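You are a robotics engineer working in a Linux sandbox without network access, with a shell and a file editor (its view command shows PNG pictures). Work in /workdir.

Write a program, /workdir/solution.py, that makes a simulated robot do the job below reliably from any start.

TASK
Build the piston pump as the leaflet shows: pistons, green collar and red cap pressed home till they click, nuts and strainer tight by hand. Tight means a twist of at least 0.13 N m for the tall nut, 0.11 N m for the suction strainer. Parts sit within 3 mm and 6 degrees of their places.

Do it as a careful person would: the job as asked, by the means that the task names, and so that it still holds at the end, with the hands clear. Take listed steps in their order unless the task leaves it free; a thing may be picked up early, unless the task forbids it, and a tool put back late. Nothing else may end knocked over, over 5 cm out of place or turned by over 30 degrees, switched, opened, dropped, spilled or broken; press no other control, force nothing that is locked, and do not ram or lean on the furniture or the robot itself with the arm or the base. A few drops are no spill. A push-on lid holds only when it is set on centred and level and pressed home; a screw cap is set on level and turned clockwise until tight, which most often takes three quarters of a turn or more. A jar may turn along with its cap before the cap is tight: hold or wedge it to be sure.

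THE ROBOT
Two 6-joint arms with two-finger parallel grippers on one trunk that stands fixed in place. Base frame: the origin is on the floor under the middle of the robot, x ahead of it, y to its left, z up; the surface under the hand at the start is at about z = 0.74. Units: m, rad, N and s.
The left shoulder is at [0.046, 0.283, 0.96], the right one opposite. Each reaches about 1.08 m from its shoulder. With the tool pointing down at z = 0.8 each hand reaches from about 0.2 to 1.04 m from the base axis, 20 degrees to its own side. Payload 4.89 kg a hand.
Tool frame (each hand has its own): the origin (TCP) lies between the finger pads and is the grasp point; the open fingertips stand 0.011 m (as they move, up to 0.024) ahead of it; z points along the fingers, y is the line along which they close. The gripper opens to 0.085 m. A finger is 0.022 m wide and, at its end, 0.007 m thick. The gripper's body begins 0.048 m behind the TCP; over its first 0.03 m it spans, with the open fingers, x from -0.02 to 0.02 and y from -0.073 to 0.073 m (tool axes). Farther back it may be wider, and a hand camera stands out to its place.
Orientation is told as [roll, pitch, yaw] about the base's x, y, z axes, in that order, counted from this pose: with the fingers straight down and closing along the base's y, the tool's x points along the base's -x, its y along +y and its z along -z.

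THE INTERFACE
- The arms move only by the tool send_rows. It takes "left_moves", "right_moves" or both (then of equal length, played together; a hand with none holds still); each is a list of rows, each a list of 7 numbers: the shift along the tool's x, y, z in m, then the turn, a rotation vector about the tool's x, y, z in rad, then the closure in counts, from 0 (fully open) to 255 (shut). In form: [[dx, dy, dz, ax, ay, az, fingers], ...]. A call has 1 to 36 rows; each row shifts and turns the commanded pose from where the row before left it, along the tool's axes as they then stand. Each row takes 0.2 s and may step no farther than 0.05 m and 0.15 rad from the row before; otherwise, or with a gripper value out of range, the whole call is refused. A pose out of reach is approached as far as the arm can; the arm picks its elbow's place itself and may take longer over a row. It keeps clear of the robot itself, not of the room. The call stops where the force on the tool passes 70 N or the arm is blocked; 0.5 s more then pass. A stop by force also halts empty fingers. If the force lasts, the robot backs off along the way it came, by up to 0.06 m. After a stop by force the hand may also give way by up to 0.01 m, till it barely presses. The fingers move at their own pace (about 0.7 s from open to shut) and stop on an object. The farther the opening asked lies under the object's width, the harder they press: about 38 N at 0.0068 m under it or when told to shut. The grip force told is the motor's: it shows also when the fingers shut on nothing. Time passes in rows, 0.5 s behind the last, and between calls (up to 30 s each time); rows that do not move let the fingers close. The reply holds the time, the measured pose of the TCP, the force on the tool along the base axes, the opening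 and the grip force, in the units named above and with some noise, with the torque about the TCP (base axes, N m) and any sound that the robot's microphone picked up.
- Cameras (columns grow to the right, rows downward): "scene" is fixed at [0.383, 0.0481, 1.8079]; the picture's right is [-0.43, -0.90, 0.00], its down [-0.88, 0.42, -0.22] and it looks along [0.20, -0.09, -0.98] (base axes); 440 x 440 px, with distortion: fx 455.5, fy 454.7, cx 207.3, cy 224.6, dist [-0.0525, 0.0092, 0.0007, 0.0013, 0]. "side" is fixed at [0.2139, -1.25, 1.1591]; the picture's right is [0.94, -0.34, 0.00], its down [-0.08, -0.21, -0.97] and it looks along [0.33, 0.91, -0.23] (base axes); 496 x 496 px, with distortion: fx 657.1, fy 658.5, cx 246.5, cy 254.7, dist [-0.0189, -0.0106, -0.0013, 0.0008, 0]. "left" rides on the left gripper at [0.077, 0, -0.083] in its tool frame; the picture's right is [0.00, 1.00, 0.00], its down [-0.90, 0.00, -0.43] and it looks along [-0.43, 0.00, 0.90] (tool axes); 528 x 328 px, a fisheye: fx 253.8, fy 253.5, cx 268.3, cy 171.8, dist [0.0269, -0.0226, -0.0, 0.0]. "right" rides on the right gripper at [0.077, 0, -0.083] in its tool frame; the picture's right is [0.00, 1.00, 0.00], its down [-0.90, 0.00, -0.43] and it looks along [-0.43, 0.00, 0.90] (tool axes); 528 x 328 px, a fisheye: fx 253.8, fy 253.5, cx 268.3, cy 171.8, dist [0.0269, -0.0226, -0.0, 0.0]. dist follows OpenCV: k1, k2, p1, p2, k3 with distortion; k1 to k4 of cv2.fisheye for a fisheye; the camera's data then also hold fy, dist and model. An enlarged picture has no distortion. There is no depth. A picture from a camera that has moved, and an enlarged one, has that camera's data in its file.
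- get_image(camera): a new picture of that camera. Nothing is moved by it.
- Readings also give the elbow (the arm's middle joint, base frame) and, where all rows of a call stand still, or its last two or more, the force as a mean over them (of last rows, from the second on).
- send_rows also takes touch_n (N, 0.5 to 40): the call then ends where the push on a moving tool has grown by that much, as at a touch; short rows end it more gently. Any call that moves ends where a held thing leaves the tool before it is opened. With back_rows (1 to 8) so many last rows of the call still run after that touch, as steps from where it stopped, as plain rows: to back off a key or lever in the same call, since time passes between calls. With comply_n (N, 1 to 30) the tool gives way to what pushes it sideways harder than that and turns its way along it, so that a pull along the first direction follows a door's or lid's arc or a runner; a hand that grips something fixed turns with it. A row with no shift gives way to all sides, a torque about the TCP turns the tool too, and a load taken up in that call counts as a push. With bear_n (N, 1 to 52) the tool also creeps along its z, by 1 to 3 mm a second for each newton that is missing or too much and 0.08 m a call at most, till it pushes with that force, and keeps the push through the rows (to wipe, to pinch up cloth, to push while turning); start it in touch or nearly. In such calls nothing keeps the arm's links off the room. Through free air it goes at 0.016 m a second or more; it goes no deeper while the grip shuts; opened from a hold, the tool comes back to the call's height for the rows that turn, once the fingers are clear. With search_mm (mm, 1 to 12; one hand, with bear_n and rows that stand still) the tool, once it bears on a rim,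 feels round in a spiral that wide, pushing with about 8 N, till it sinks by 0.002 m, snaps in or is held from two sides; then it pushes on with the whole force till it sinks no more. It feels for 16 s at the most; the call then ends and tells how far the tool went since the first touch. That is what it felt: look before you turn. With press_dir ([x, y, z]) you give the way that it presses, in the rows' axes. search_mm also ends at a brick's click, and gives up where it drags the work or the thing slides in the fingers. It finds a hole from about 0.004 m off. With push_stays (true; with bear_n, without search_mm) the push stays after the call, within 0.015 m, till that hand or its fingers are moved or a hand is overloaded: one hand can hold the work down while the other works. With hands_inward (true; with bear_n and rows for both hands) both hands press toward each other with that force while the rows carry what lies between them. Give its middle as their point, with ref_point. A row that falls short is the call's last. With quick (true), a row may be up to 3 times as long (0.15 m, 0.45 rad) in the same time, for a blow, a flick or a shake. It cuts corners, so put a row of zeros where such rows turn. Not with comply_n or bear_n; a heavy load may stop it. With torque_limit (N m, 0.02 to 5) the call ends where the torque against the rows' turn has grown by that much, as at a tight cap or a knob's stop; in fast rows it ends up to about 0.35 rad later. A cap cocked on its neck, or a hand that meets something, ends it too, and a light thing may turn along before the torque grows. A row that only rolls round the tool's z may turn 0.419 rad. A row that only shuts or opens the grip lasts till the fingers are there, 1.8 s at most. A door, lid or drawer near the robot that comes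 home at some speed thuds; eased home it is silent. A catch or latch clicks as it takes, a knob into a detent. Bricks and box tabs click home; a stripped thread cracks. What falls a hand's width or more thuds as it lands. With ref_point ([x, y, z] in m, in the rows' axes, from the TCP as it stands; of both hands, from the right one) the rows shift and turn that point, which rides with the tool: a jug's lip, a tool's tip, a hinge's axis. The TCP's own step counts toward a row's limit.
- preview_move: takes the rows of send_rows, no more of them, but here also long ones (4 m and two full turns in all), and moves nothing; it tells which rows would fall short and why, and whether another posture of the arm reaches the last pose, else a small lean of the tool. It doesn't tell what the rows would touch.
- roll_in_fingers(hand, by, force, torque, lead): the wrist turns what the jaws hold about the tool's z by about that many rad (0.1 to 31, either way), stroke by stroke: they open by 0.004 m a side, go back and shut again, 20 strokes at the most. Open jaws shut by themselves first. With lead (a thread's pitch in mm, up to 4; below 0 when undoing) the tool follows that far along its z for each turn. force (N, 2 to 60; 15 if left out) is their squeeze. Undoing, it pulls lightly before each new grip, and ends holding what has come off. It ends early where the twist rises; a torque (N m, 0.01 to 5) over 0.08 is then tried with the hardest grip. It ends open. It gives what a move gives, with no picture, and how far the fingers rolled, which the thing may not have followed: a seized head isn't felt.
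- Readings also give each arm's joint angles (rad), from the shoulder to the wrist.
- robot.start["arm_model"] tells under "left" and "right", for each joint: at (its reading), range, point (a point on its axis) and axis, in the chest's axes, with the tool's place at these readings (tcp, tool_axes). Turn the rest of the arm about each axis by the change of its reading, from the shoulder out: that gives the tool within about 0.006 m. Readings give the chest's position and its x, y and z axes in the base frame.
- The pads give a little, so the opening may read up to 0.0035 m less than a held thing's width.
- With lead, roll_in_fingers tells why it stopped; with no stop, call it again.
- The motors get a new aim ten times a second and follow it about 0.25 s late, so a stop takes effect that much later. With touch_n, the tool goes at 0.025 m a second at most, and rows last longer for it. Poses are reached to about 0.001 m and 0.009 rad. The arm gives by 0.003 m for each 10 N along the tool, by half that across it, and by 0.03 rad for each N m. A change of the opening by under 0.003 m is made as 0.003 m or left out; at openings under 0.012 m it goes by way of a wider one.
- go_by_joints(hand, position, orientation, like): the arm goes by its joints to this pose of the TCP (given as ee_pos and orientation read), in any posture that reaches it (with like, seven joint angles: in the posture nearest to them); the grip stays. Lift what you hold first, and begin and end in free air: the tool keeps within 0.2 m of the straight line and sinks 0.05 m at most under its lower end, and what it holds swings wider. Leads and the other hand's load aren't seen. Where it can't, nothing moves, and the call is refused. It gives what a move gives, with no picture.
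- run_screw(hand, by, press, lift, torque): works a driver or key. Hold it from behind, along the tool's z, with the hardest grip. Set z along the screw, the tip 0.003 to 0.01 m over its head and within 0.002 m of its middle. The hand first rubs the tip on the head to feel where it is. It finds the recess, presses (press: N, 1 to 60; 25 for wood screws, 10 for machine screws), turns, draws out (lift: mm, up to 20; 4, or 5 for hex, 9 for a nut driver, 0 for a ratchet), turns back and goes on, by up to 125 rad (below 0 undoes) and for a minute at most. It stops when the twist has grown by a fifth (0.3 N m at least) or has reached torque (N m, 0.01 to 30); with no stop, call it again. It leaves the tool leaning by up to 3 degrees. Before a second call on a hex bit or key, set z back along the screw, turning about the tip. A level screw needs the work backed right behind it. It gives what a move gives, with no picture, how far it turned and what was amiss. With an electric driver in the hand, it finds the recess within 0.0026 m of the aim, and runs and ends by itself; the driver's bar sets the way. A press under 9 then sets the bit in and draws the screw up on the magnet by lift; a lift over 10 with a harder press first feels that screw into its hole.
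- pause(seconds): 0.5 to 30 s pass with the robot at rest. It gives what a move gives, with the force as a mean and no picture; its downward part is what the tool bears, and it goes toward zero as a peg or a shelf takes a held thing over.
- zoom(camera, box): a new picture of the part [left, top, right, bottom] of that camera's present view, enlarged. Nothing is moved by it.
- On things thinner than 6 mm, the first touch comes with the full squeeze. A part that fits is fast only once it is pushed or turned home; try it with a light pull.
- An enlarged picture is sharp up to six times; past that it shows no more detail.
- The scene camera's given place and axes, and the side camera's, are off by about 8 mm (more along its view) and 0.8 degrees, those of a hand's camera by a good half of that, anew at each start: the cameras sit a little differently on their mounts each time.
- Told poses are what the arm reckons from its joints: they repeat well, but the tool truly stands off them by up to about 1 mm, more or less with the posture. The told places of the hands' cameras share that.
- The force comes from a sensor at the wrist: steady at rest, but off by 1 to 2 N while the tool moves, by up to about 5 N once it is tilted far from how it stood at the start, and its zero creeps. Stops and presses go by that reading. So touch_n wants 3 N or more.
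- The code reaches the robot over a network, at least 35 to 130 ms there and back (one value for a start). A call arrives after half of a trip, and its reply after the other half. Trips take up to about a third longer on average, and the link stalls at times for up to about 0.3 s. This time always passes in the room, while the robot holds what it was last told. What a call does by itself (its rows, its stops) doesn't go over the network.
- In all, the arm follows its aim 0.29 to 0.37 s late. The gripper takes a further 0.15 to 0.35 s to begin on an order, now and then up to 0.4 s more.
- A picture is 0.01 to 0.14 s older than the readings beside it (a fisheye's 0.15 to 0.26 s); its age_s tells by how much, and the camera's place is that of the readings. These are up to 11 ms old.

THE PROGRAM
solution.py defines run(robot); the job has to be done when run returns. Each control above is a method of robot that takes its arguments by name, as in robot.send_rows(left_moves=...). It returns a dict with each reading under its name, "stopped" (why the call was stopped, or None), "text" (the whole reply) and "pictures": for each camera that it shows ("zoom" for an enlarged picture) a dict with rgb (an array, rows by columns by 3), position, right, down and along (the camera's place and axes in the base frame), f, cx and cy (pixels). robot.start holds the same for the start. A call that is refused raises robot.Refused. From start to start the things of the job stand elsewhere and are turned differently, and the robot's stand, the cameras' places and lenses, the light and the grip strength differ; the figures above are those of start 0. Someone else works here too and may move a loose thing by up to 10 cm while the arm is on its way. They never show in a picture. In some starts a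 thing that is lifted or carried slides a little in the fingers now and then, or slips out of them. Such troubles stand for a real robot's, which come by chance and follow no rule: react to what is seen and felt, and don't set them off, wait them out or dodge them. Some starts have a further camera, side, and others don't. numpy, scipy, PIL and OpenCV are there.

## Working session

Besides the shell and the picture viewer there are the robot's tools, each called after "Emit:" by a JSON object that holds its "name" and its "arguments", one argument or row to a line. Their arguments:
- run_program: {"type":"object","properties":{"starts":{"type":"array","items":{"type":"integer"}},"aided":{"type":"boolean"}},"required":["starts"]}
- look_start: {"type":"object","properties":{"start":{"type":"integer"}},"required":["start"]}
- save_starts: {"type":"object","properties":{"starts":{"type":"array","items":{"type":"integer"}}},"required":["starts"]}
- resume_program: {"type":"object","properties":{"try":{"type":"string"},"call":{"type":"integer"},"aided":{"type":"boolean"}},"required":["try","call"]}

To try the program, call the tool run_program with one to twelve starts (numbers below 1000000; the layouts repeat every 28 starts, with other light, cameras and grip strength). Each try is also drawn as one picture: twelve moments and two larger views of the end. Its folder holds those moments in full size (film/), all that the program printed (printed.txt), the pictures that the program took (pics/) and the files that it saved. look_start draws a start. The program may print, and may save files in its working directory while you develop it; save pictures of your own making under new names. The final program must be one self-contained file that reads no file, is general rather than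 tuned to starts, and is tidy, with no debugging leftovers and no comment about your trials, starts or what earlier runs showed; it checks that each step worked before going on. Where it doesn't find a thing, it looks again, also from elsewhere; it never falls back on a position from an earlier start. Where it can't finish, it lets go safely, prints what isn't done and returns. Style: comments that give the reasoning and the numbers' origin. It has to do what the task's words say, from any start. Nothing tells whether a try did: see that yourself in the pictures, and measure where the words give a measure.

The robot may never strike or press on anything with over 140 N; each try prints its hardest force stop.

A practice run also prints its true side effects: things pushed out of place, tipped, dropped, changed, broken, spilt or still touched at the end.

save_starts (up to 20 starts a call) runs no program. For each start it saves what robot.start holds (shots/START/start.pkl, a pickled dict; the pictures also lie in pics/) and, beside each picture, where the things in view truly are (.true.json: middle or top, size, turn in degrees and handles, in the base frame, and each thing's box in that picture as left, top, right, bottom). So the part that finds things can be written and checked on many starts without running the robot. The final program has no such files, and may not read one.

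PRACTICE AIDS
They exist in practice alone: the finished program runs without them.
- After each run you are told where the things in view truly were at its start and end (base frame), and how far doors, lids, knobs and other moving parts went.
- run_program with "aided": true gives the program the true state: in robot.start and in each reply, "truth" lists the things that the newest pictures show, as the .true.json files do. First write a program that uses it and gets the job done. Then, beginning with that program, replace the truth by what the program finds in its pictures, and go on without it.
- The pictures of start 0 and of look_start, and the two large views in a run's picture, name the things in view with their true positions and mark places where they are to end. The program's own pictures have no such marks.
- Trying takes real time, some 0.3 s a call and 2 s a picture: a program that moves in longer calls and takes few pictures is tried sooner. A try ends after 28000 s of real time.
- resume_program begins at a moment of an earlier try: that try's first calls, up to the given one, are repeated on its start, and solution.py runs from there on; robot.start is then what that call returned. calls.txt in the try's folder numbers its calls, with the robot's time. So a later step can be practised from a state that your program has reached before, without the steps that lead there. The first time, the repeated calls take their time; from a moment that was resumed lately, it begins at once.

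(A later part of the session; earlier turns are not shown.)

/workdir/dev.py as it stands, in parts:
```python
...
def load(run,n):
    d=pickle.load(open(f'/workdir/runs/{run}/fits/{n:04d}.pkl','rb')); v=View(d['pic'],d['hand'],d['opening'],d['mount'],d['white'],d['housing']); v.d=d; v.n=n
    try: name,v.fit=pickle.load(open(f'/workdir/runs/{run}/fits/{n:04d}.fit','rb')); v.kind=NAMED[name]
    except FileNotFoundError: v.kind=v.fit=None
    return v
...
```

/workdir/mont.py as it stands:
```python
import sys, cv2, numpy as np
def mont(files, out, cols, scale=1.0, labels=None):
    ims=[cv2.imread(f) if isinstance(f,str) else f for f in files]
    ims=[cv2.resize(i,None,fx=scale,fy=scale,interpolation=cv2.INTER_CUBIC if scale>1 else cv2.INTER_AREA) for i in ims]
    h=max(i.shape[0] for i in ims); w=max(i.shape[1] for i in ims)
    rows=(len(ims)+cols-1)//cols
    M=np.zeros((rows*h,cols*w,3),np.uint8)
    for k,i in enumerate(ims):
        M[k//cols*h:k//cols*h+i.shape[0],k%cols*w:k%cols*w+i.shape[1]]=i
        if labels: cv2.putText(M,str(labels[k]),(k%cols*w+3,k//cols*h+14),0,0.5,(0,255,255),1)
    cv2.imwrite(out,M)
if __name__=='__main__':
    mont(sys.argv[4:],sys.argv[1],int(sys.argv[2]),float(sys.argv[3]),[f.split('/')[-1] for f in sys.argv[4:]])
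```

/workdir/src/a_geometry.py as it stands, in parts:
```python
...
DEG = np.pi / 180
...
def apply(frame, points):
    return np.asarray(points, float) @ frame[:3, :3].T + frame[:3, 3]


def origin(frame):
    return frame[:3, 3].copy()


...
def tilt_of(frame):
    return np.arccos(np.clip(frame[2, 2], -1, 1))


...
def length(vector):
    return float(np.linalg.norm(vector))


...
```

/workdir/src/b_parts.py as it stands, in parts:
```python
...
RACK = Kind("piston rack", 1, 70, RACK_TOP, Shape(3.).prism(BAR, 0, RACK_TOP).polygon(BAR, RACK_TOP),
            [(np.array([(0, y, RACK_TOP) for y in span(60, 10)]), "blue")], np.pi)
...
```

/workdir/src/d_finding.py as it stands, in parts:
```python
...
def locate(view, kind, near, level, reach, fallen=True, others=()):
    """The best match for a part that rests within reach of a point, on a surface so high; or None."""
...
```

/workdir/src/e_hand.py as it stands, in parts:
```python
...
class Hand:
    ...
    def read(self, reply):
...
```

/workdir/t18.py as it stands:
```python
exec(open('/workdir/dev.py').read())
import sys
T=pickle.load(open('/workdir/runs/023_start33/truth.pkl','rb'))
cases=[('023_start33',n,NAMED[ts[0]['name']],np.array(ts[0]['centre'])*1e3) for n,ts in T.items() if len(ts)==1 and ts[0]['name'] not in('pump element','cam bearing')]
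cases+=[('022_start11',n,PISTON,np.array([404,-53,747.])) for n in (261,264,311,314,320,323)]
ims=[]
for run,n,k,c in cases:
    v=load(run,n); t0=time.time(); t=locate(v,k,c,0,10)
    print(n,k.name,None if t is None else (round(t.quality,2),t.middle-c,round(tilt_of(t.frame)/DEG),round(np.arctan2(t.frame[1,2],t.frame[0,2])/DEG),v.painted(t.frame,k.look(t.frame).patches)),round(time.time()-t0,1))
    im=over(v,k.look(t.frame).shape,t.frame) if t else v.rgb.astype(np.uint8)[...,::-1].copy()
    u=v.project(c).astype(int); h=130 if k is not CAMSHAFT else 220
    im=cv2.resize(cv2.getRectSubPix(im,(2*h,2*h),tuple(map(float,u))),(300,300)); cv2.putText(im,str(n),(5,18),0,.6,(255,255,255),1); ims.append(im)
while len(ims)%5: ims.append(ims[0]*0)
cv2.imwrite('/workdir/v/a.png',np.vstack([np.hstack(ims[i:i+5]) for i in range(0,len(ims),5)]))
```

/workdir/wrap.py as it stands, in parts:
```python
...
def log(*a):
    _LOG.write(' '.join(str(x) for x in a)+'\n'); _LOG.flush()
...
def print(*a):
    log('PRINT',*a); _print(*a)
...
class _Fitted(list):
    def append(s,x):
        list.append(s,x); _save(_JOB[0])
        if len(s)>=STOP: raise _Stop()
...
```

```bash
cd /workdir && cat > t23.py <<'E'
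from dev import *
import sys,re
from multiprocessing import Pool
cases=[]
for run in sys.argv[1:]:
    L=open(f'runs/{run}/log.txt').read()
    for n in sorted(set(int(x) for x in re.findall(r'fit@(\d+) ',L))): cases.append((run,n))
def one(c):
    v=load(*c)
    if v.kind is None or v.kind is RACK: return None
    k=v.kind; m=apply(v.fit,k.middle); rel=m-origin(v.housing)
    if length(rel[:2])<85: return None
    level=16*(abs(rel[0]-20)<75 and abs(rel[1]+215)<73)
    global weightiest
    keep=[]; w0=weightiest
    def w(f): keep.extend(f); return w0(f)
    weightiest=w; t0=time.time(); t=locate(v,k,m,level,10); weightiest=w0
    if t is None: return f'{c} {k.name} NONE'
    best=max(f[0] for f in keep); riv=[f for f in keep if abs(tilt_of(f[1].frame)-tilt_of(t.frame))>.3]
    r=max(riv,key=lambda f:f[0]) if riv else None
    d=length(t.middle-m); dt=(tilt_of(t.frame)-tilt_of(v.fit))/DEG
    flag=d>1 or abs(dt)>5 or t.quality<.7 or (r and r[0]>.7*best)
    return f"{'!!' if flag else '  '} {c} {k.name} q{t.quality:.2f} w{best:.1f} tilt {tilt_of(t.frame)/DEG:.0f} d{d:.1f} dtilt {dt:.0f}"+(f' rival w{r[0]:.1f} q{r[1].quality:.2f} tilt {tilt_of(r[1].frame)/DEG:.0f}' if r else '')+f' {time.time()-t0:.1f}s'
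with Pool(2) as p:
    R=[r for r in p.map(one,cases) if r]
print(len(R)); print('\n'.join(r for r in R if not r.startswith('  ') or any(s in r for s in('cap','strainer'))))
print('\n'.join([r for r in R if 'element' in r][:8]))
E
OMP_NUM_THREADS=1 python3 t23.py 022_start22 022_start11 023_start29 024_start0 024_start39 026_start32 026_start49 027_start32; python3 t18.py
```

```text
277 camshaft (np.float64(0.69), array([ 1.99, -1.  ,  1.87]), 105, 1, array([1.], dtype=float32)) 1.5
280 camshaft (np.float64(0.66), array([ 1.66, -1.02,  1.86]), 105, 2, array([1.], dtype=float32)) 1.5
301 transfer tube (np.float64(0.9), array([ 1.59, -0.84, -0.5 ]), 90, -89, array([0.56], dtype=float32)) 0.4
304 transfer tube (np.float64(0.59), array([ 0.92, -0.84, -0.51]), 90, -86, array([0.66], dtype=float32)) 0.5
313 transfer tube (np.float64(1.0), array([ 1.9 , -0.59, -0.5 ]), 90, 0, array([0.83], dtype=float32)) 0.5
316 transfer tube (np.float64(0.88), array([ 1.74, -0.65, -0.5 ]), 90, 0, array([0.81], dtype=float32)) 0.4
319 sprung piston (np.float64(0.85), array([ 0.95, -0.93, -0.24]), 91, -169, array([1.], dtype=float32)) 0.5
322 sprung piston (np.float64(0.9), array([ 0.79, -0.51, -0.23]), 91, -170, array([0.9], dtype=float32)) 0.5
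325 tall nut (np.float64(0.91), array([ 1.95, -0.17, -0.01]), 0, -156, array([1.], dtype=float32)) 1.2
328 tall nut (np.float64(0.81), array([ 1.25, -0.23, -0.01]), 0, 50, array([1.], dtype=float32)) 1.2
331 sprung piston (np.float64(0.94), array([ 0.76,  0.09, -0.24]), 91, 168, array([0.92], dtype=float32)) 0.6
334 sprung piston (np.float64(0.76), array([ 0.76, -0.11, -0.24]), 91, 168, array([0.86], dtype=float32)) 0.7
337 tall nut (np.float64(0.75), array([1.65, 0.08, 0.44]), 90, 12, array([1.], dtype=float32)) 0.9
340 tall nut (np.float64(0.68), array([ 1.12, -0.02,  0.44]), 90, -170, array([1.], dtype=float32)) 0.9
261 sprung piston (np.float64(0.72), array([-1.89,  1.04, -0.11]), 91, 34, array([0.94], dtype=float32)) 0.5
264 sprung piston (np.float64(0.83), array([-1.16,  1.44, -0.11]), 91, 32, array([0.83], dtype=float32)) 0.5
311 sprung piston (np.float64(0.77), array([ 1.73, -0.8 , -1.6 ]), 91, 29, array([1.], dtype=float32)) 0.4
314 sprung piston (np.float64(0.71), array([ 1.13,  0.11, -1.6 ]), 91, 32, array([0.72], dtype=float32)) 0.4
320 sprung piston (np.float64(0.78), array([ 1.14,  0.08, -1.6 ]), 91, 32, array([1.], dtype=float32)) 0.4
323 sprung piston (np.float64(0.68), array([ 1.03, -0.03, -1.6 ]), 91, 32, array([0.72], dtype=float32)) 0.4multiprocessing.pool.RemoteTraceback: 
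"""
Traceback (most recent call last):
  File "/workdir/t23.py", line 19, in one
    best=max(f[0] for f in keep); riv=[f for f in keep if abs(tilt_of(f[1].frame)-tilt_of(t.frame))>.3]
ValueError: max() iterable argument is empty
"""

The above exception was the direct cause of the following exception:

Traceback (most recent call last):
  File "/workdir/t23.py", line 25, in <module>
    R=[r for r in p.map(one,cases) if r]
                  ~~~~~^^^^^^^^^^^
ValueError: max() iterable argument is empty
```

```bash
cd /workdir && sed -i '1s/.*/exec(open("\/workdir\/dev.py").read())/' t23.py && OMP_NUM_THREADS=1 timeout 550 python3 t23.py 022_start22 022_start11 023_start29 024_start0 024_start39 026_start32 026_start49 027_start32
```

```text
224
!! ('022_start22', 112) pump element q0.74 w5.8 tilt 0 d0.0 dtilt 0 rival w4.5 q0.77 tilt 180 3.8s
!! ('022_start22', 136) pump element q0.75 w5.9 tilt 0 d0.0 dtilt 0 rival w5.1 q0.83 tilt 180 4.0s
!! ('022_start22', 390) collector ring q0.64 w5.5 tilt 0 d0.0 dtilt 0 0.7s
   ('022_start22', 680) red cap q0.92 w5.6 tilt 0 d0.0 dtilt 0 rival w3.1 q0.61 tilt 180 0.5s
   ('022_start22', 705) suction strainer q0.71 w4.9 tilt 0 d0.0 dtilt 0 rival w1.5 q0.47 tilt 180 0.9s
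!! ('022_start11', 164) pump element q0.83 w7.0 tilt 0 d0.0 dtilt 0 rival w5.2 q0.84 tilt 180 4.0s
!! ('022_start11', 261) sprung piston q0.87 w4.5 tilt 91 d1.2 dtilt -5 0.5s
!! ('022_start11', 264) sprung piston q0.75 w3.4 tilt 91 d1.2 dtilt -5 0.4s
!! ('022_start11', 311) sprung piston q0.78 w3.7 tilt 91 d1.6 dtilt -5 0.4s
!! ('022_start11', 314) sprung piston q0.72 w3.1 tilt 91 d2.6 dtilt -5 0.4s
!! ('022_start11', 320) sprung piston q0.81 w3.9 tilt 91 d1.5 dtilt -5 0.5s
!! ('022_start11', 323) sprung piston q0.75 w3.3 tilt 91 d1.5 dtilt -5 0.5s
!! ('022_start11', 329) sprung piston q0.77 w3.6 tilt 91 d1.1 dtilt -5 0.5s
!! ('022_start11', 332) sprung piston q0.72 w3.2 tilt 91 d1.4 dtilt -5 0.5s
!! ('022_start11', 338) sprung piston q0.80 w3.9 tilt 91 d1.1 dtilt -5 0.5s
!! ('022_start11', 341) sprung piston q0.72 w3.1 tilt 91 d1.2 dtilt -5 0.7s
!! ('022_start11', 351) sprung piston q0.80 w3.8 tilt 91 d1.1 dtilt -5 0.5s
!! ('022_start11', 354) sprung piston q0.71 w3.1 tilt 91 d2.5 dtilt -5 0.5s
!! ('022_start11', 372) sprung piston q0.72 w3.2 tilt 91 d1.5 dtilt -5 0.7s
!! ('022_start11', 375) sprung piston q0.75 w3.4 tilt 91 d1.5 dtilt -5 0.6s
('022_start11', 381) sprung piston NONE
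('022_start11', 384) sprung piston NONE
!! ('022_start11', 421) sprung piston q0.82 w4.1 tilt 91 d1.4 dtilt -5 0.6s
!! ('022_start11', 424) sprung piston q0.79 w3.7 tilt 91 d1.5 dtilt -5 0.4s
('022_start11', 430) sprung piston NONE
('022_start11', 433) sprung piston NONE
!! ('022_start11', 439) sprung piston q0.80 w3.8 tilt 91 d1.1 dtilt -5 0.4s
!! ('022_start11', 442) sprung piston q0.78 w3.6 tilt 91 d1.2 dtilt -5 0.4s
('022_start11', 448) sprung piston NONE
('022_start11', 451) sprung piston NONE
!! ('022_start11', 454) sprung piston q0.78 w3.6 tilt 91 d1.2 dtilt -5 0.4s
!! ('022_start11', 457) sprung piston q0.70 w3.0 tilt 91 d2.6 dtilt -5 0.5s
!! ('022_start11', 467) sprung piston q0.71 w3.1 tilt 91 d1.5 dtilt -5 0.5s
!! ('022_start11', 470) sprung piston q0.74 w3.3 tilt 91 d1.2 dtilt -5 0.4s
('022_start11', 488) sprung piston NONE
('022_start11', 491) sprung piston NONE
!! ('022_start11', 494) sprung piston q0.79 w3.8 tilt 91 d1.8 dtilt -5 0.4s
!! ('022_start11', 497) sprung piston q0.76 w3.5 tilt 91 d1.2 dtilt -5 0.4s
('022_start11', 503) sprung piston NONE
('022_start11', 506) sprung piston NONE
!! ('022_start11', 543) sprung piston q0.79 w3.8 tilt 91 d1.1 dtilt -5 0.4s
!! ('022_start11', 546) sprung piston q0.73 w3.2 tilt 91 d2.3 dtilt -5 0.5s
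('022_start11', 552) sprung piston NONE
('022_start11', 555) sprung piston NONE
!! ('022_start11', 561) sprung piston q0.79 w3.8 tilt 91 d1.2 dtilt -5 0.6s
!! ('022_start11', 564) sprung piston q0.79 w3.7 tilt 91 d1.6 dtilt -5 0.5s
!! ('022_start11', 570) sprung piston q0.77 w3.6 tilt 91 d1.1 dtilt -5 0.5s
!! ('022_start11', 573) sprung piston q0.75 w3.3 tilt 91 d1.6 dtilt -5 0.4s
!! ('022_start11', 583) sprung piston q0.68 w2.8 tilt 91 d1.5 dtilt -5 0.4s
!! ('022_start11', 586) sprung piston q0.75 w3.4 tilt 91 d2.6 dtilt -5 0.5s
!! ('022_start11', 604) sprung piston q0.79 w3.8 tilt 91 d1.1 dtilt -5 0.5s
!! ('022_start11', 607) sprung piston q0.67 w2.7 tilt 91 d1.2 dtilt -5 0.5s
('022_start11', 610) sprung piston NONE
('022_start11', 613) sprung piston NONE
('022_start11', 653) sprung piston NONE
('022_start11', 656) sprung piston NONE
!! ('022_start11', 662) sprung piston q0.81 w3.9 tilt 91 d1.1 dtilt -5 0.4s
!! ('022_start11', 665) sprung piston q0.70 w3.0 tilt 91 d2.6 dtilt -5 0.5s
!! ('022_start11', 671) sprung piston q0.79 w3.8 tilt 91 d4.5 dtilt -5 0.5s
!! ('022_start11', 674) sprung piston q0.68 w2.8 tilt 91 d1.9 dtilt -5 0.4s
!! ('022_start11', 680) sprung piston q0.80 w3.9 tilt 91 d1.8 dtilt -5 0.4s
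!! ('022_start11', 683) sprung piston q0.73 w3.2 tilt 91 d1.7 dtilt -5 0.4s
!! ('022_start11', 693) sprung piston q0.70 w3.0 tilt 91 d1.1 dtilt -5 0.5s
!! ('022_start11', 696) sprung piston q0.76 w3.5 tilt 91 d1.6 dtilt -5 0.4s
!! ('022_start11', 714) sprung piston q0.83 w4.1 tilt 91 d1.2 dtilt -5 0.4s
!! ('022_start11', 717) sprung piston q0.73 w3.2 tilt 91 d2.5 dtilt -5 0.4s
('022_start11', 757) sprung piston NONE
('022_start11', 760) sprung piston NONE
!! ('022_start11', 766) sprung piston q0.70 w3.0 tilt 91 d1.5 dtilt -5 0.4s
!! ('022_start11', 769) sprung piston q0.72 w3.1 tilt 91 d1.2 dtilt -5 0.5s
!! ('022_start11', 775) sprung piston q0.79 w3.8 tilt 91 d1.2 dtilt -5 0.5s
!! ('022_start11', 778) sprung piston q0.72 w3.2 tilt 91 d1.2 dtilt -5 0.4s
('022_start11', 784) sprung piston NONE
('022_start11', 787) sprung piston NONE
!! ('022_start11', 790) sprung piston q0.82 w4.0 tilt 91 d1.7 dtilt -5 0.4s
!! ('022_start11', 793) sprung piston q0.80 w3.8 tilt 91 d1.5 dtilt -5 0.5s
!! ('022_start11', 803) sprung piston q0.81 w3.9 tilt 91 d1.9 dtilt -5 0.4s
!! ('022_start11', 806) sprung piston q0.78 w3.6 tilt 91 d1.3 dtilt -5 0.5s
!! ('022_start11', 824) sprung piston q0.80 w3.9 tilt 91 d1.2 dtilt -5 0.5s
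!! ('022_start11', 827) sprung piston q0.67 w2.7 tilt 91 d1.1 dtilt -5 0.4s
('022_start11', 830) sprung piston NONE
('022_start11', 833) sprung piston NONE
('022_start11', 839) sprung piston NONE
('022_start11', 842) sprung piston NONE
!! ('022_start11', 879) sprung piston q0.80 w3.8 tilt 91 d1.8 dtilt -5 0.5s
!! ('022_start11', 882) sprung piston q0.82 w4.0 tilt 91 d1.5 dtilt -5 0.5s
!! ('022_start11', 888) sprung piston q0.73 w3.3 tilt 91 d1.5 dtilt -5 0.5s
!! ('022_start11', 891) sprung piston q0.70 w3.0 tilt 91 d2.6 dtilt -5 0.5s
!! ('022_start11', 897) sprung piston q0.67 w2.7 tilt 91 d1.1 dtilt -5 0.5s
!! ('022_start11', 900) sprung piston q0.71 w3.0 tilt 91 d2.6 dtilt -5 0.5s
('022_start11', 906) sprung piston NONE
('022_start11', 909) sprung piston NONE
!! ('022_start11', 912) sprung piston q0.81 w4.0 tilt 91 d1.1 dtilt -5 0.5s
!! ('022_start11', 915) sprung piston q0.77 w3.6 tilt 91 d1.6 dtilt -5 0.5s
!! ('022_start11', 925) sprung piston q0.77 w3.6 tilt 91 d1.1 dtilt -5 0.5s
!! ('022_start11', 928) sprung piston q0.73 w3.2 tilt 91 d2.5 dtilt -5 0.5s
!! ('022_start11', 946) sprung piston q0.70 w3.0 tilt 91 d1.5 dtilt -5 0.5s
!! ('022_start11', 949) sprung piston q0.73 w3.2 tilt 91 d1.2 dtilt -5 0.5s
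!! ('022_start11', 989) sprung piston q0.77 w3.6 tilt 91 d1.1 dtilt -5 0.5s
!! ('022_start11', 992) sprung piston q0.80 w3.8 tilt 91 d1.5 dtilt -5 0.5s
!! ('022_start11', 1005) sprung piston q0.82 w4.0 tilt 91 d1.1 dtilt -5 0.5s
!! ('022_start11', 1008) sprung piston q0.73 w3.2 tilt 91 d1.2 dtilt -5 0.5s
!! ('022_start11', 1014) sprung piston q0.81 w4.0 tilt 91 d1.8 dtilt -5 0.5s
!! ('022_start11', 1017) sprung piston q0.66 w2.6 tilt 91 d1.1 dtilt -5 0.5s
!! ('022_start11', 1023) sprung piston q0.80 w3.9 tilt 91 d1.1 dtilt -5 0.4s
!! ('022_start11', 1026) sprung piston q0.75 w3.4 tilt 91 d2.5 dtilt -5 0.4s
!! ('022_start11', 1044) sprung piston q0.85 w4.3 tilt 91 d1.7 dtilt -5 0.4s
!! ('022_start11', 1047) sprung piston q0.73 w3.2 tilt 91 d1.5 dtilt -5 0.4s
('022_start11', 1050) sprung piston NONE
('022_start11', 1053) sprung piston NONE
('022_start11', 1059) sprung piston NONE
('022_start11', 1062) sprung piston NONE
   ('023_start29', 107) suction strainer q0.70 w4.7 tilt 0 d0.0 dtilt 0 rival w-0.0 q0.35 tilt 90 0.8s
   ('023_start29', 120) red cap q0.92 w5.5 tilt 0 d0.0 dtilt 0 rival w3.0 q0.60 tilt 180 0.5s
!! ('024_start0', 128) pump element q0.76 w6.0 tilt 0 d0.0 dtilt 0 rival w4.3 q0.75 tilt 180 4.6s
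   ('024_start39', 569) red cap q0.89 w5.3 tilt 0 d0.0 dtilt 0 rival w2.9 q0.59 tilt 180 0.6s
!! ('024_start39', 593) suction strainer q0.59 w3.3 tilt 0 d0.0 dtilt 0 rival w0.9 q0.43 tilt 180 1.0s
!! ('024_start39', 637) suction strainer q0.59 w3.2 tilt 0 d0.1 dtilt 0 rival w1.1 q0.44 tilt 180 1.2s
!! ('024_start39', 680) suction strainer q0.57 w3.0 tilt 0 d1.0 dtilt 0 rival w0.8 q0.41 tilt 180 0.9s
!! ('024_start39', 683) suction strainer q0.61 w2.5 tilt 0 d0.0 dtilt 0 rival w-0.3 q0.32 tilt 180 0.9s
!! ('024_start39', 724) suction strainer q0.55 w2.7 tilt 0 d0.0 dtilt 0 rival w0.8 q0.41 tilt 180 0.9s
!! ('024_start39', 766) suction strainer q0.56 w2.8 tilt 0 d1.0 dtilt 0 rival w0.5 q0.39 tilt 180 0.9s
!! ('024_start39', 769) suction strainer q0.63 w2.8 tilt 0 d0.0 dtilt 0 rival w-0.4 q0.31 tilt 180 0.9s
!! ('024_start39', 807) suction strainer q0.57 w3.0 tilt 0 d0.2 dtilt 0 rival w0.7 q0.41 tilt 180 0.9s
!! ('026_start32', 117) pump element q0.77 w6.2 tilt 0 d0.0 dtilt 0 rival w4.5 q0.78 tilt 180 3.8s
!! ('026_start32', 141) pump element q0.75 w5.9 tilt 0 d0.0 dtilt 0 rival w4.6 q0.78 tilt 180 3.7s
   ('026_start32', 499) red cap q0.89 w5.3 tilt 0 d0.0 dtilt 0 rival w2.9 q0.59 tilt 180 0.5s
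!! ('026_start49', 193) pump element q0.81 w6.8 tilt 0 d0.0 dtilt 0 rival w5.3 q0.85 tilt 180 4.1s
   ('026_start49', 721) red cap q0.92 w5.5 tilt 0 d0.0 dtilt 0 rival w3.1 q0.61 tilt 180 0.4s
   ('027_start32', 92) red cap q0.91 w5.4 tilt 0 d0.1 dtilt 0 rival w2.9 q0.59 tilt 180 0.4s
!! ('027_start32', 116) suction strainer q0.58 w3.1 tilt 0 d0.0 dtilt 0 rival w1.0 q0.44 tilt 180 0.8s
!! ('027_start32', 166) main bearing q0.36 w0.2 tilt 0 d0.0 dtilt 0 0.2s
   ('022_start22', 88) pump element q0.83 w7.6 tilt 0 d0.0 dtilt -0 rival w5.3 q0.81 tilt 180 3.7s
!! ('022_start22', 112) pump element q0.74 w5.8 tilt 0 d0.0 dtilt 0 rival w4.5 q0.77 tilt 180 3.8s
!! ('022_start22', 136) pump element q0.75 w5.9 tilt 0 d0.0 dtilt 0 rival w5.1 q0.83 tilt 180 4.0s
   ('022_start11', 116) pump element q0.86 w8.1 tilt 0 d0.0 dtilt 0 rival w5.5 q0.82 tilt 180 3.8s
   ('022_start11', 140) pump element q0.84 w7.7 tilt 0 d0.0 dtilt 0 rival w5.2 q0.80 tilt 180 3.9s
!! ('022_start11', 164) pump element q0.83 w7.0 tilt 0 d0.0 dtilt 0 rival w5.2 q0.84 tilt 180 4.0s
   ('023_start29', 146) pump element q0.85 w7.9 tilt 0 d0.0 dtilt 0 rival w4.9 q0.77 tilt 180 5.4s
   ('023_start29', 159) pump element q0.85 w7.9 tilt 0 d0.0 dtilt 0 rival w5.1 q0.79 tilt 180 3.7s
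```

```bash
cd /workdir && ls && wc -l src/*.py && cat src/a_geometry.py src/b_parts.py
```

```text
bak
build.py
d1.py
d2.py
d3.py
d4.py
dev.py
e1.py
e2.py
ed.py
explib.py
fitdim.py
g1.pkl
g1.py
g2.py
g3.py
g4.py
g5.py
held.py
lg.sh
main.py
mont.py
pg.py
pics
runs
shots
solution.py
src
start0
t1.py
t10.py
t11.py
t12.py
t13.py
t14.py
t15.py
t16.py
t17.py
t18.py
t19.py
t2.py
t20.py
t21.py
t22.py
t23.py
t3.py
t4.py
t5.py
t6.py
t7.py
t8.py
t9.py
tr.py
v
wrap.py
x_arr.py
x_fast.py
x_nut.py
x_topple.py
x_under.py
  211 src/a_geometry.py
  222 src/b_parts.py
  184 src/c_vision.py
  252 src/d_finding.py
  189 src/e_hand.py
  120 src/f_plan.py
  253 src/g_cell.py
  125 src/h_fetch.py
  259 src/i_job.py
 1815 total
"""Builds the piston pump in the order of its leaflet.

Each hand camera is first calibrated on the pump's housing. Every part is then found by fitting a
model of its edges to enlarged pictures, picked, measured again between the fingers, put in its place
by feel, and checked there before the next one is fetched.

Lengths are in mm and angles in rad, except at the robot's interface. A pose is a 4 x 4 matrix in the
base frame. The parts' dimensions were measured from pictures taken from several sides.
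"""
from itertools import islice, product

import cv2
import numpy as np
from scipy.optimize import least_squares
from scipy.spatial import cKDTree
from scipy.spatial.transform import Rotation

DEG = np.pi / 180
UP = np.array([0., 0., 1.])


# ---------------------------------------------------------------------------------------- poses

def pose(at=(0, 0, 0), yaw=0., pitch=0., roll=0.):
    matrix = np.eye(4)
    matrix[:3, :3] = Rotation.from_euler("xyz", [roll, pitch, yaw]).as_matrix()
    matrix[:3, 3] = at
    return matrix


def nudge(six):
    """The pose of a small shift (first three numbers) and turn (last three, a rotation vector)."""
    matrix = np.eye(4)
    matrix[:3, :3] = cv2.Rodrigues(np.asarray(six[3:], float))[0]
    matrix[:3, 3] = six[:3]
    return matrix


def inverse(frame):
    return np.linalg.inv(frame)


def apply(frame, points):
    return np.asarray(points, float) @ frame[:3, :3].T + frame[:3, 3]


def origin(frame):
    return frame[:3, 3].copy()


def shifted(frame, by):
    return pose(by) @ frame


def yaw_of(frame):
    return np.arctan2(frame[1, 0], frame[0, 0])


def tilt_of(frame):
    return np.arccos(np.clip(frame[2, 2], -1, 1))


def wrap(angle, period=2 * np.pi):
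    return (angle + period / 2) % period - period / 2


def polar(radius, angle, z=0.):
    return np.array([radius * np.cos(angle), radius * np.sin(angle), z])


def length(vector):
    return float(np.linalg.norm(vector))


def span(reach, step):
    """Evenly spaced values from -reach to reach, with 0 among them."""
    count = int(round(reach / step))
    return np.arange(-count, count + 1) * step


def grid(reach, step, axes=((1, 0, 0), (0, 1, 0))):
    """Shifts that fill a disc in the plane of two axes."""
    a, b = (v.ravel() for v in np.meshgrid(span(reach, step), span(reach, step)))
    return (np.c_[a, b] @ np.asarray(axes, float))[np.hypot(a, b) <= reach + step / 2]


# --------------------------------------------------------------------------------------- shapes

class Shape:
    """What a camera can see of a thing: its edges, and the solids that may hide them."""
    SKIN = 0.3                                   # solids are this much thinner than their edges
    RAY = np.geomspace(0.7, 130, 30)             # where a line of sight is tested for solids

    def __init__(self, spacing=2.):
        self.spacing = spacing
        self.points, self.tangents = np.zeros((0, 3)), np.zeros((0, 3))
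        self.walls, self.solids = [], []

    def _add(self, points, tangents):
        self.points = np.vstack([self.points, points])
        self.tangents = np.vstack([self.tangents, tangents])
        return self

    def _segment(self, a, b):
        a, b = np.asarray(a, float), np.asarray(b, float)
        count = max(2, int(length(b - a) / self.spacing))
        share = (np.arange(count)[:, None] + 0.5) / count
        return a + (b - a) * share, np.tile((b - a) / length(b - a), (count, 1))

    def line(self, a, b):
        return self._add(*self._segment(a, b))

    def circle(self, radius, z, at=(0, 0), frame=np.eye(4), flutes=0, depth=0.):
        a = np.linspace(0, 2 * np.pi, max(14, int(2 * np.pi * radius / self.spacing)), endpoint=False)
        points, ahead = (np.c_[at[0] + r * np.cos(b), at[1] + r * np.sin(b), np.full(len(a), z)]
                         for b in (a, a + 1e-4) for r in [radius * (1 - depth * np.sin(flutes * b / 2) ** 2)])
        tangents = (ahead - points) / np.linalg.norm(ahead - points, axis=1)[:, None]
        return self._add(apply(frame, points), tangents @ frame[:3, :3].T)

    def arcs(self, *circles):
        """The upper parts of circles (radius, z) round a thing that lies with its x down."""
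        for radius, z in circles:
            angles = np.pi + span(0.8, self.spacing / radius)
            self._add([polar(radius, angle, z) for angle in angles], [polar(1, angle + np.pi / 2) for angle in angles])
        return self

    def flanks(self, *stretches):
        """Outlines (radius, from z, to z) round the z axis."""
        self.walls += [(np.zeros(2), *stretch) for stretch in stretches]
        return self

    def polygon(self, corners, z, rounding=0.):
        """The sides of a polygon, without their ends where the corners are rounded."""
        corners = np.c_[corners, np.full(len(corners), z)]
        for a, b in zip(corners, np.roll(corners, -1, axis=0)):
            trim = (b - a) / length(b - a) * rounding
            self.line(a + trim, b - trim)
        return self

    def drum(self, profile, at=(0, 0), bore=0., outline=True):
        """A turned solid; the profile is a list of (radius, z), rising."""
        radii, heights = np.array(profile, float).T

        def inside(p):
            r = np.hypot(p[..., 0] - at[0], p[..., 1] - at[1])
            return ((p[..., 2] > heights[0] + self.SKIN) & (p[..., 2] < heights[-1] - self.SKIN)
                    & (r < np.interp(p[..., 2], heights, radii) - self.SKIN) & (r >= bore + self.SKIN * (bore > 0)))
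        self.solids.append(inside)
        if outline:
            self.walls += [(np.array(at, float), r0, z0 + 0.5, z1 - 0.5)
                           for (r0, z0), (r1, z1) in zip(profile, profile[1:]) if r0 == r1 and z1 - z0 > 3]
        return self

    def prism(self, corners, z0, z1):
        """A convex upright solid; the corners run anticlockwise."""
        corners = np.asarray(corners, float)
        sides = np.roll(corners, -1, axis=0) - corners
        normals = np.c_[sides[:, 1], -sides[:, 0]] / np.linalg.norm(sides, axis=1)[:, None]
        limits = (normals * corners).sum(axis=1) - self.SKIN
        self.solids.append(lambda p: (p[..., 2] > z0 + self.SKIN) & (p[..., 2] < z1 - self.SKIN)
                           & (p[..., :2] @ normals.T < limits).all(axis=-1))
        return self

    def contains(self, points):
        return sum([inside(points) for inside in self.solids], np.zeros(points.shape[:-1])) > 0

    def seen(self, frame, view, others=()):
        """The edges that the view can show when the thing stands at frame: points and tangents in the
        thing's own axes. others lists the (shape, pose) of things that may be in the way."""
        eye = apply(inverse(frame), view.eye)
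        parts = [(self.points, self.tangents)]
        for at, radius, z0, z1 in self.walls:
            dx, dy = eye[:2] - at
            if np.hypot(dx, dy) > 2 * radius:
                half = np.arccos(radius / np.hypot(dx, dy))
                for angle in np.arctan2(dy, dx) + np.array([-half, half]):
                    parts.append(self._segment(polar(radius, angle, z0) + [*at, 0], polar(radius, angle, z1) + [*at, 0]))
        points, tangents = (np.vstack(column) for column in zip(*parts))
        sight = (eye - points) / np.linalg.norm(eye - points, axis=1)[:, None]
        rays = points[:, None] + sight[:, None] * self.RAY[:, None]
        hidden = self.contains(rays).any(axis=1) | (np.abs((sight * tangents).sum(axis=1)) > 0.97)
        for shape, where in [*others, *view.fingers]:
            hidden |= shape.contains(apply(inverse(where) @ frame, rays)).any(axis=1)
        shown = ~hidden & view.holds(apply(frame, points))
        return points[shown], tangents[shown]


def rectangle(x0, x1, y0, y1):
    return [(x0, y0), (x1, y0), (x1, y1), (x0, y1)]


def hexagon(across_flats, at=(0, 0)):
    return [polar(across_flats / np.sqrt(3), k * 60 * DEG)[:2] + at for k in range(6)]


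def tip_depth(opening):
    """How far the fingertips stand ahead of the TCP: they swing on 57.5 mm links whose pivots lie
    5.7 mm outside the pads of the shut gripper; 11 mm when open, 24.5 mm at the most."""
    return np.sqrt(57.5 ** 2 - (opening / 2 - 5.7) ** 2) - 33.0


def finger_shape(opening):
    """The fingers in the hand's axes (x ahead, z up): pads, their backs, and the links above them."""
    shape, tip = Shape(), -tip_depth(opening)
    for side in (-1, 1):
        for half_width, inner, outer, z0, z1 in ((11.8, -0.4, 8.5, tip - 0.8, tip + 40), (9, 0, 15, tip + 8, tip + 45),
                                                 (21, -1.5, 45, tip + 36, 90)):
            y0, y1 = sorted([side * (opening / 2 + inner), side * (opening / 2 + outer)])
            shape.prism(rectangle(-half_width, half_width, y0, y1), z0, z1)
    return shape


# --------------------------------------------------------------- the fixtures, and the pump's plan
# The housing's axes: origin on the bench under its middle, x towards the element of the leaflet's step 4.

DECK = 34.                                       # the housing's top, over the bench
SEAT = 27.                                       # the floor of the main bearing's seat
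STUD_CIRCLE, STUD_TOP = 55., 99.
STUD_ANGLES = np.array([60, -60, 192]) * DEG     # uneven, so that the ring fits one way only
ELEMENT_ANGLES = np.array([0, 120, -120]) * DEG
DOWEL_CIRCLE, DOWEL_SPACING = 59.5, 17.


def housing_shape():
    shape = Shape(spacing=4.)
    shape.polygon(rectangle(-91, 91, -91, 91), 7.3, rounding=12).prism(rectangle(-91, 91, -91, 91), 0, 7.3)
    shape.prism(rectangle(-72, 72, -72, 72), 7, 15.2)
    for x, y in rectangle(-62, 62, -62, 62):
        shape.circle(4.1, 15.2, (x, y))
    shape.circle(70, DECK).drum([(71, 15), (71, DECK - 1), (70, DECK)], bore=21.2, outline=False)
    shape.circle(22.15, DECK).circle(11.15, SEAT - 0.7)
    for angle in STUD_ANGLES:
        at = polar(STUD_CIRCLE, angle)[:2]
        shape.drum([(4.87, DECK + 8), (4.87, STUD_TOP - 18), (5, STUD_TOP)], at).circle(4.2, STUD_TOP, at)
    for angle in ELEMENT_ANGLES:
        for side in (-1, 1):
            at = apply(pose(yaw=angle), [DOWEL_CIRCLE, side * DOWEL_SPACING / 2, 0])[:2]
            shape.drum([(2.96, DECK + 2), (2.96, DECK + 15)], at).circle(2, DECK + 16, at)
    return shape


HOUSING = housing_shape()

# The leaflet is an A3 card that leans back by 30 degrees. Its axes: origin in the middle of its foot, x to the rear.
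CARD_HALF, CARD_TOP, CARD_LEAN = 210., 257., np.tan(30 * DEG)
CARD = Shape(8.).line((0, -CARD_HALF, 0), (0, CARD_HALF, 0))
for _y in (-CARD_HALF, CARD_HALF):
    CARD.line((0, _y, 0), (120 * CARD_LEAN, _y, 120))


# ------------------------------------------------------------------------------ the loose parts
# A part's axes: origin in the middle of its foot, z up as it sits in the pump.

def loop(radius, z, count=12):
    return np.array([polar(radius, k * 2 * np.pi / count, z) for k in range(count)])


def crest(*stretches):
    """Points along the upper side of a part that lies with its x down; each stretch is (radius, from z, to z)."""
    return np.array([polar(radius, np.pi + angle, z) for radius, z0, z1 in stretches
                     for angle in span(0.3, 0.3) for z in np.linspace(z0, z1, 6)])


def lying(height, dip=0., roll=0., period=2 * np.pi):
    """The rest of a part on its side, x down: its foot's middle so high, its top lower by so many degrees."""
    return pose((0, 0, height), pitch=(90 + dip) * DEG) @ pose(yaw=roll * DEG), period


def upside_down(height, period=0.):
    return pose((0, 0, height), pitch=np.pi), period


class Look:
    """What a part shows from above: edges, and patches, the (points, colours) that tell it from things of a
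    like outline. Where flanks mirror the mat, only the share clarity of the usual edges shows."""

    def __init__(self, shape, patches, clarity=1.):
        self.shape, self.patches, self.clarity = shape, patches, clarity


class Kind:
    """A sort of part. period is the turn after which it looks the same (0 if it is round), reversible whether
    its ends are alike; paint lists its patches when it stands, side is its Look when it does not. rests lists
    the (pose, period) in which it may have been laid out, falls those it takes only by mishap; from the first
    rest it is ready to be fitted."""

    def __init__(self, name, count, radius, height, shape, paint, period=0., reversible=False, side=None, rests=(), falls=()):
        self.name, self.count, self.radius, self.height = name, count, radius, height
        self.shape, self.period, self.reversible = shape, period, reversible
        self.top = Look(shape, paint)
        self.side = side or self.top
        self.rests, self.falls = [(np.eye(4), period)] * bool(paint) + list(rests), list(falls)
        self.middle = np.array([0, 0, height / 2])
        self.colours = " ".join(colours for _, colours in self.top.patches[:1] + self.side.patches[:1])

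    def look(self, frame):
        return self.side if tilt_of(frame) > 60 * DEG else self.top

    def quarter_turns(self, frame):
        """How many it takes from this attitude to the first rest."""
        tilt = min(tilt_of(frame), np.pi - tilt_of(frame)) if self.reversible else tilt_of(frame)
        return abs(tilt - tilt_of(self.rests[0][0])) / (90 * DEG)


def element_shape():
    """x points away from the pump's middle: the port is near the inner face, which has the bore."""
    shape = Shape().prism(rectangle(-15.9, 15.9, -15, 15), 0, 25.2).prism(rectangle(-15.1, 15.1, -14.2, 14.2), 0, 26)
    shape.polygon(rectangle(-15.9, 15.9, -15, 15), 25.2, rounding=2.5)
    shape.polygon(rectangle(-15.1, 15.1, -14.2, 14.2), 26, rounding=2.5)
    shape.spacing = 1.
    shape.circle(6.2, 26, PORT).circle(5.2, 0, frame=pose(BORE, pitch=90 * DEG))
    for side in (-1, 1):
        shape.circle(3.6, 26, (DOWELS_AT, side * DOWEL_SPACING / 2)).circle(3.25, 25.6, (DOWELS_AT, side * DOWEL_SPACING / 2))
    return shape


def element_side():
    shape = element_shape()
    for side in (-1, 1):
        shape.circle(3.6, 0, (DOWELS_AT, side * DOWEL_SPACING / 2))
    shape.spacing = 2.
    shape.polygon(rectangle(-15.9, 15.9, -15, 15), 0.8, rounding=2.5).polygon(rectangle(-15.1, 15.1, -14.2, 14.2), 0, rounding=2.5)
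    for x, y in rectangle(-15.65, 15.65, -14.75, 14.75):
        shape.line((x, y, 1), (x, y, 25))
    return Look(shape, [(loop(8, 13), "grey dark")], 0.8)


def camshaft_shape():
    """x points to the cam's high side."""
    cam = (THROW, 0)
    shape = Shape(1.5).drum([(10, 0), (10, 22)], outline=False).drum([(15.5, 22), (15.5, 24)], cam).circle(15.5, 24, cam)
    shape.drum([(12.4, 24), (12.4, 36.8), (11.2, 38)], cam).circle(11.2, 38, cam).circle(12.4, 36.8, cam)
    return shape.drum([(7, 38), (7, 62.8), (5.8, 64)]).circle(5.8, 64).circle(7, 62.8)


def ring_shape():
    """x points to the brass nipple."""
    shape = Shape(4.).drum([(66, 0), (66, 12)], bore=27, outline=False).circle(65.6, 12).circle(27.2, 12)
    shape.spacing = 1.2                          # the small features alone tell how it is turned
    for angle in STUD_ANGLES:
        shape.circle(5.6, 12, polar(STUD_CIRCLE, angle))
    shape.drum([(5.9, 12), (5.9, 20), (4.7, NIPPLE[2])], NIPPLE[:2]).circle(4.7, NIPPLE[2], NIPPLE).circle(11, 12, NIPPLE)
    shape.drum([(10.5, 12), (10.5, 16.6), (6, 16.7), (6, 28), (4.8, OUTLET[2])], OUTLET[:2], outline=False)
    return shape.circle(4.8, OUTLET[2], OUTLET)


def nut_shape():
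    shape = Shape(1.).prism(hexagon(16.9), 0, 10.7).drum([(8.5, 0), (8.5, 10.7), (7.65, 12)], bore=5.5, outline=False)
    return shape.polygon(hexagon(15.3), 12, 1).polygon(hexagon(16.9), 10.7, 1).circle(5.8, 12).circle(5.35, 11)


def nut_side():
    shape = nut_shape().polygon(hexagon(16.9), 1.3, 1)
    for x, y in hexagon(16.9):
        shape.line((x, y, 2), (x, y, 10))
    return Look(shape, [(apply(pose(yaw=-30 * DEG), crest((8.45, 2.5, 9.5))), "grey dark")], 0.7)


def piston_shape():
    """z runs from the head's face to the tip of the stem, of whose 8 mm only the middle 6.8 shine."""
    shape = Shape(0.8).drum([(7, 0), (7, 2.7), (6.3, 2.8), (6.3, 12), (3.4, 12.1), (3.4, 26)], outline=False).circle(7, 0)
    return shape.arcs((7, 2.7), (6.5, 4), (6.5, 6.5), (6.5, 9), (6.5, 11.3), (4, 25.3)).flanks((3.4, 14, 24.5), (6.4, 1, 11))


def tube_shape():
    shape = Shape(1.).drum([(4, 0), (5, 1), (5, 8), (7.5, 8.01), (7.5, 22), (5, 22.01), (5, 29), (4, 30)])
    for radius, z in ((4, 0), (5, 3.2), (5, 4.8), (7.5, 8)):      # end, O-ring and shoulder; both ends are alike
        shape.circle(radius, z).circle(radius, 30 - z)
    return shape


def cap_shape():
    shape = Shape(1.5).drum([(10, 0), (10, 14), (9, 15)]).circle(10, 14).circle(10, 0)
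    shape.spacing = 0.8                          # the hole alone tells that it is upside down
    return shape.circle(6.2, 0)


def strainer_shape():
    shape = Shape().drum([(16.7, 0), (16.7, 33.8), (17, 33.9), (17, 36.8), (16.2, 37.5)])
    shape.circle(17, 36.8).circle(16.4, 12).circle(16.7, 0)
    shape.spacing = 0.8
    return shape.circle(6.5, 0)


def tray_shape():
    """Its three pegs stand along the side at -x."""
    shape = Shape(3.).polygon(rectangle(-75, 75, -73, 73), TRAY_TOP, rounding=3).prism(rectangle(-75, 75, -73, 73), 0, TRAY_TOP)
    for y in (-48, 0, 48):
        shape.circle(7.5, PEG_SHOULDER, (-52, y)).circle(4.2, PEG_TOP, (-52, y)).circle(5.2, TRAY_TOP, (48, y))
    return shape.circle(10.3, TRAY_TOP, (-4, 42))


def bearing_shape(radius, height, edges):
    shape = Shape().drum([(radius, 0), (radius, height - 0.7), (edges[0], height)], bore=edges[-1], outline=False)
    for edge in edges:
        shape.circle(edge, height)
    return shape


PORT, BORE, DOWELS_AT = np.array([-6.9, 0, 26]), np.array([-15.9, 0, 14]), 8.6      # on an element
THROW = 2.                                       # the cam's middle lies this far off the shaft's
NIPPLE, OUTLET = np.array([47, 0, 21.1]), np.array([-27.8, 38.1, 29.1])      # their tops, on the ring
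TRAY_TOP, PEG_SHOULDER, PEG_TOP, RACK_TOP = 16., 24., 30., 27.7
RACK_SLOTS = [pose((-20.2, y, 16.8), pitch=87 * DEG) for y in (-46, 0, 46)]  # the pistons droop by 3 degrees

MAIN_BEARING = Kind("main bearing", 1, 21, 12, bearing_shape(21, 12, (20.2, 17.9, 12.3, 10)),
                    [(loop(15, 12), "dark"), (loop(19.1, 12), "grey")], reversible=True)
CAM_BEARING = Kind("cam bearing", 1, 19, 14, bearing_shape(19, 14, (18.5, 17.1, 13.8, 12.5)), [(loop(15.4, 14), "orange")], reversible=True)
ELEMENT = Kind("pump element", 3, 21, 26, element_shape(), [(loop(11.5, 26)[[0, 3, 4, 8, 9]], "grey")], 2 * np.pi, side=element_side(),
               falls=[upside_down(26, 2 * np.pi), *[lying(15 if roll % 180 else 15.9, roll=roll) for roll in range(0, 360, 90)]])
CAMSHAFT = Kind("camshaft", 1, 17.5, 64, camshaft_shape(), [(loop(3, 64), "grey")], 2 * np.pi, falls=[lying(23, 14.7)],
                side=Look(camshaft_shape().drum([(10, 1), (10, 22)]).circle(10, 1.2).circle(15.5, 22, (THROW, 0)),
                          [(crest(stretch), "grey dark") for stretch in ((10, 3, 19), (10.4, 26, 36), (7, 45, 61))], 0.65))
COLLAR = Kind("green collar", 1, 17, 8,
              Shape(1.1).drum([(16.5, 0), (16.5, 8)], bore=7, outline=False)
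              .circle(16.5, 8, flutes=20, depth=0.03).circle(7.3, 7.2, flutes=20, depth=0.03), [(loop(12, 8), "green")], 18 * DEG, True)
TUBE = Kind("transfer tube", 3, 7.5, 30, tube_shape(), [(loop(2, 30, 6), "brass")], reversible=True, rests=[lying(7.5, period=np.pi)],
            side=Look(tube_shape(), [(crest(stretch), "brass") for stretch in ((7.5, 9, 21), (5, 1, 7), (5, 23, 29))], 0.65))
RING = Kind("collector ring", 1, 66, 29, ring_shape(), [(loop(32, 12), "grey")], 2 * np.pi)
NUT = Kind("tall nut", 3, 10, 12, nut_shape(), [(loop(6.8, 12), "grey")], 60 * DEG, True, nut_side(), falls=[lying(8.45, roll=30)],
           rests=[(pose((0, 0, PEG_SHOULDER - TRAY_TOP)), 60 * DEG)]
           + [(pose((0, 0, 5), pitch=35 * DEG) @ pose(yaw=turn), 2 * np.pi) for turn in (0, 30 * DEG)])
CAP = Kind("red cap", 1, 10, 15, cap_shape(), [(loop(5, 15), "red")], falls=[lying(10), upside_down(15)],
           side=Look(cap_shape(), [(loop(4, 7.5), "red")]))
STRAINER = Kind("suction strainer", 1, 17, 37.5, strainer_shape(), [(loop(10, 37.5), "dark")], falls=[lying(16.7), upside_down(37.5)],
                side=Look(strainer_shape(), [(loop(10, 19), "dark grey")], 0.8))
PISTON = Kind("sprung piston", 3, 7, 26, piston_shape(), [], rests=[lying(7, 1)],
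              side=Look(piston_shape(), [(crest((6.3, 4, 11)), "brass"), (crest((4, 16, 24)), "grey dark")], 0.65))
BAR = rectangle(-8, 8, -68.2, 68.2)              # the rack's x runs into its holes
RACK = Kind("piston rack", 1, 70, RACK_TOP, Shape(3.).prism(BAR, 0, RACK_TOP).polygon(BAR, RACK_TOP),
            [(np.array([(0, y, RACK_TOP) for y in span(60, 10)]), "blue")], np.pi)
TRAY = Kind("nuts' tray", 1, 75, TRAY_TOP, tray_shape(), [(loop(35, TRAY_TOP), "blue")], 2 * np.pi)
KINDS = [TRAY, RACK, MAIN_BEARING, ELEMENT, PISTON, CAMSHAFT, CAM_BEARING, COLLAR, TUBE, RING, NUT, CAP, STRAINER]
```

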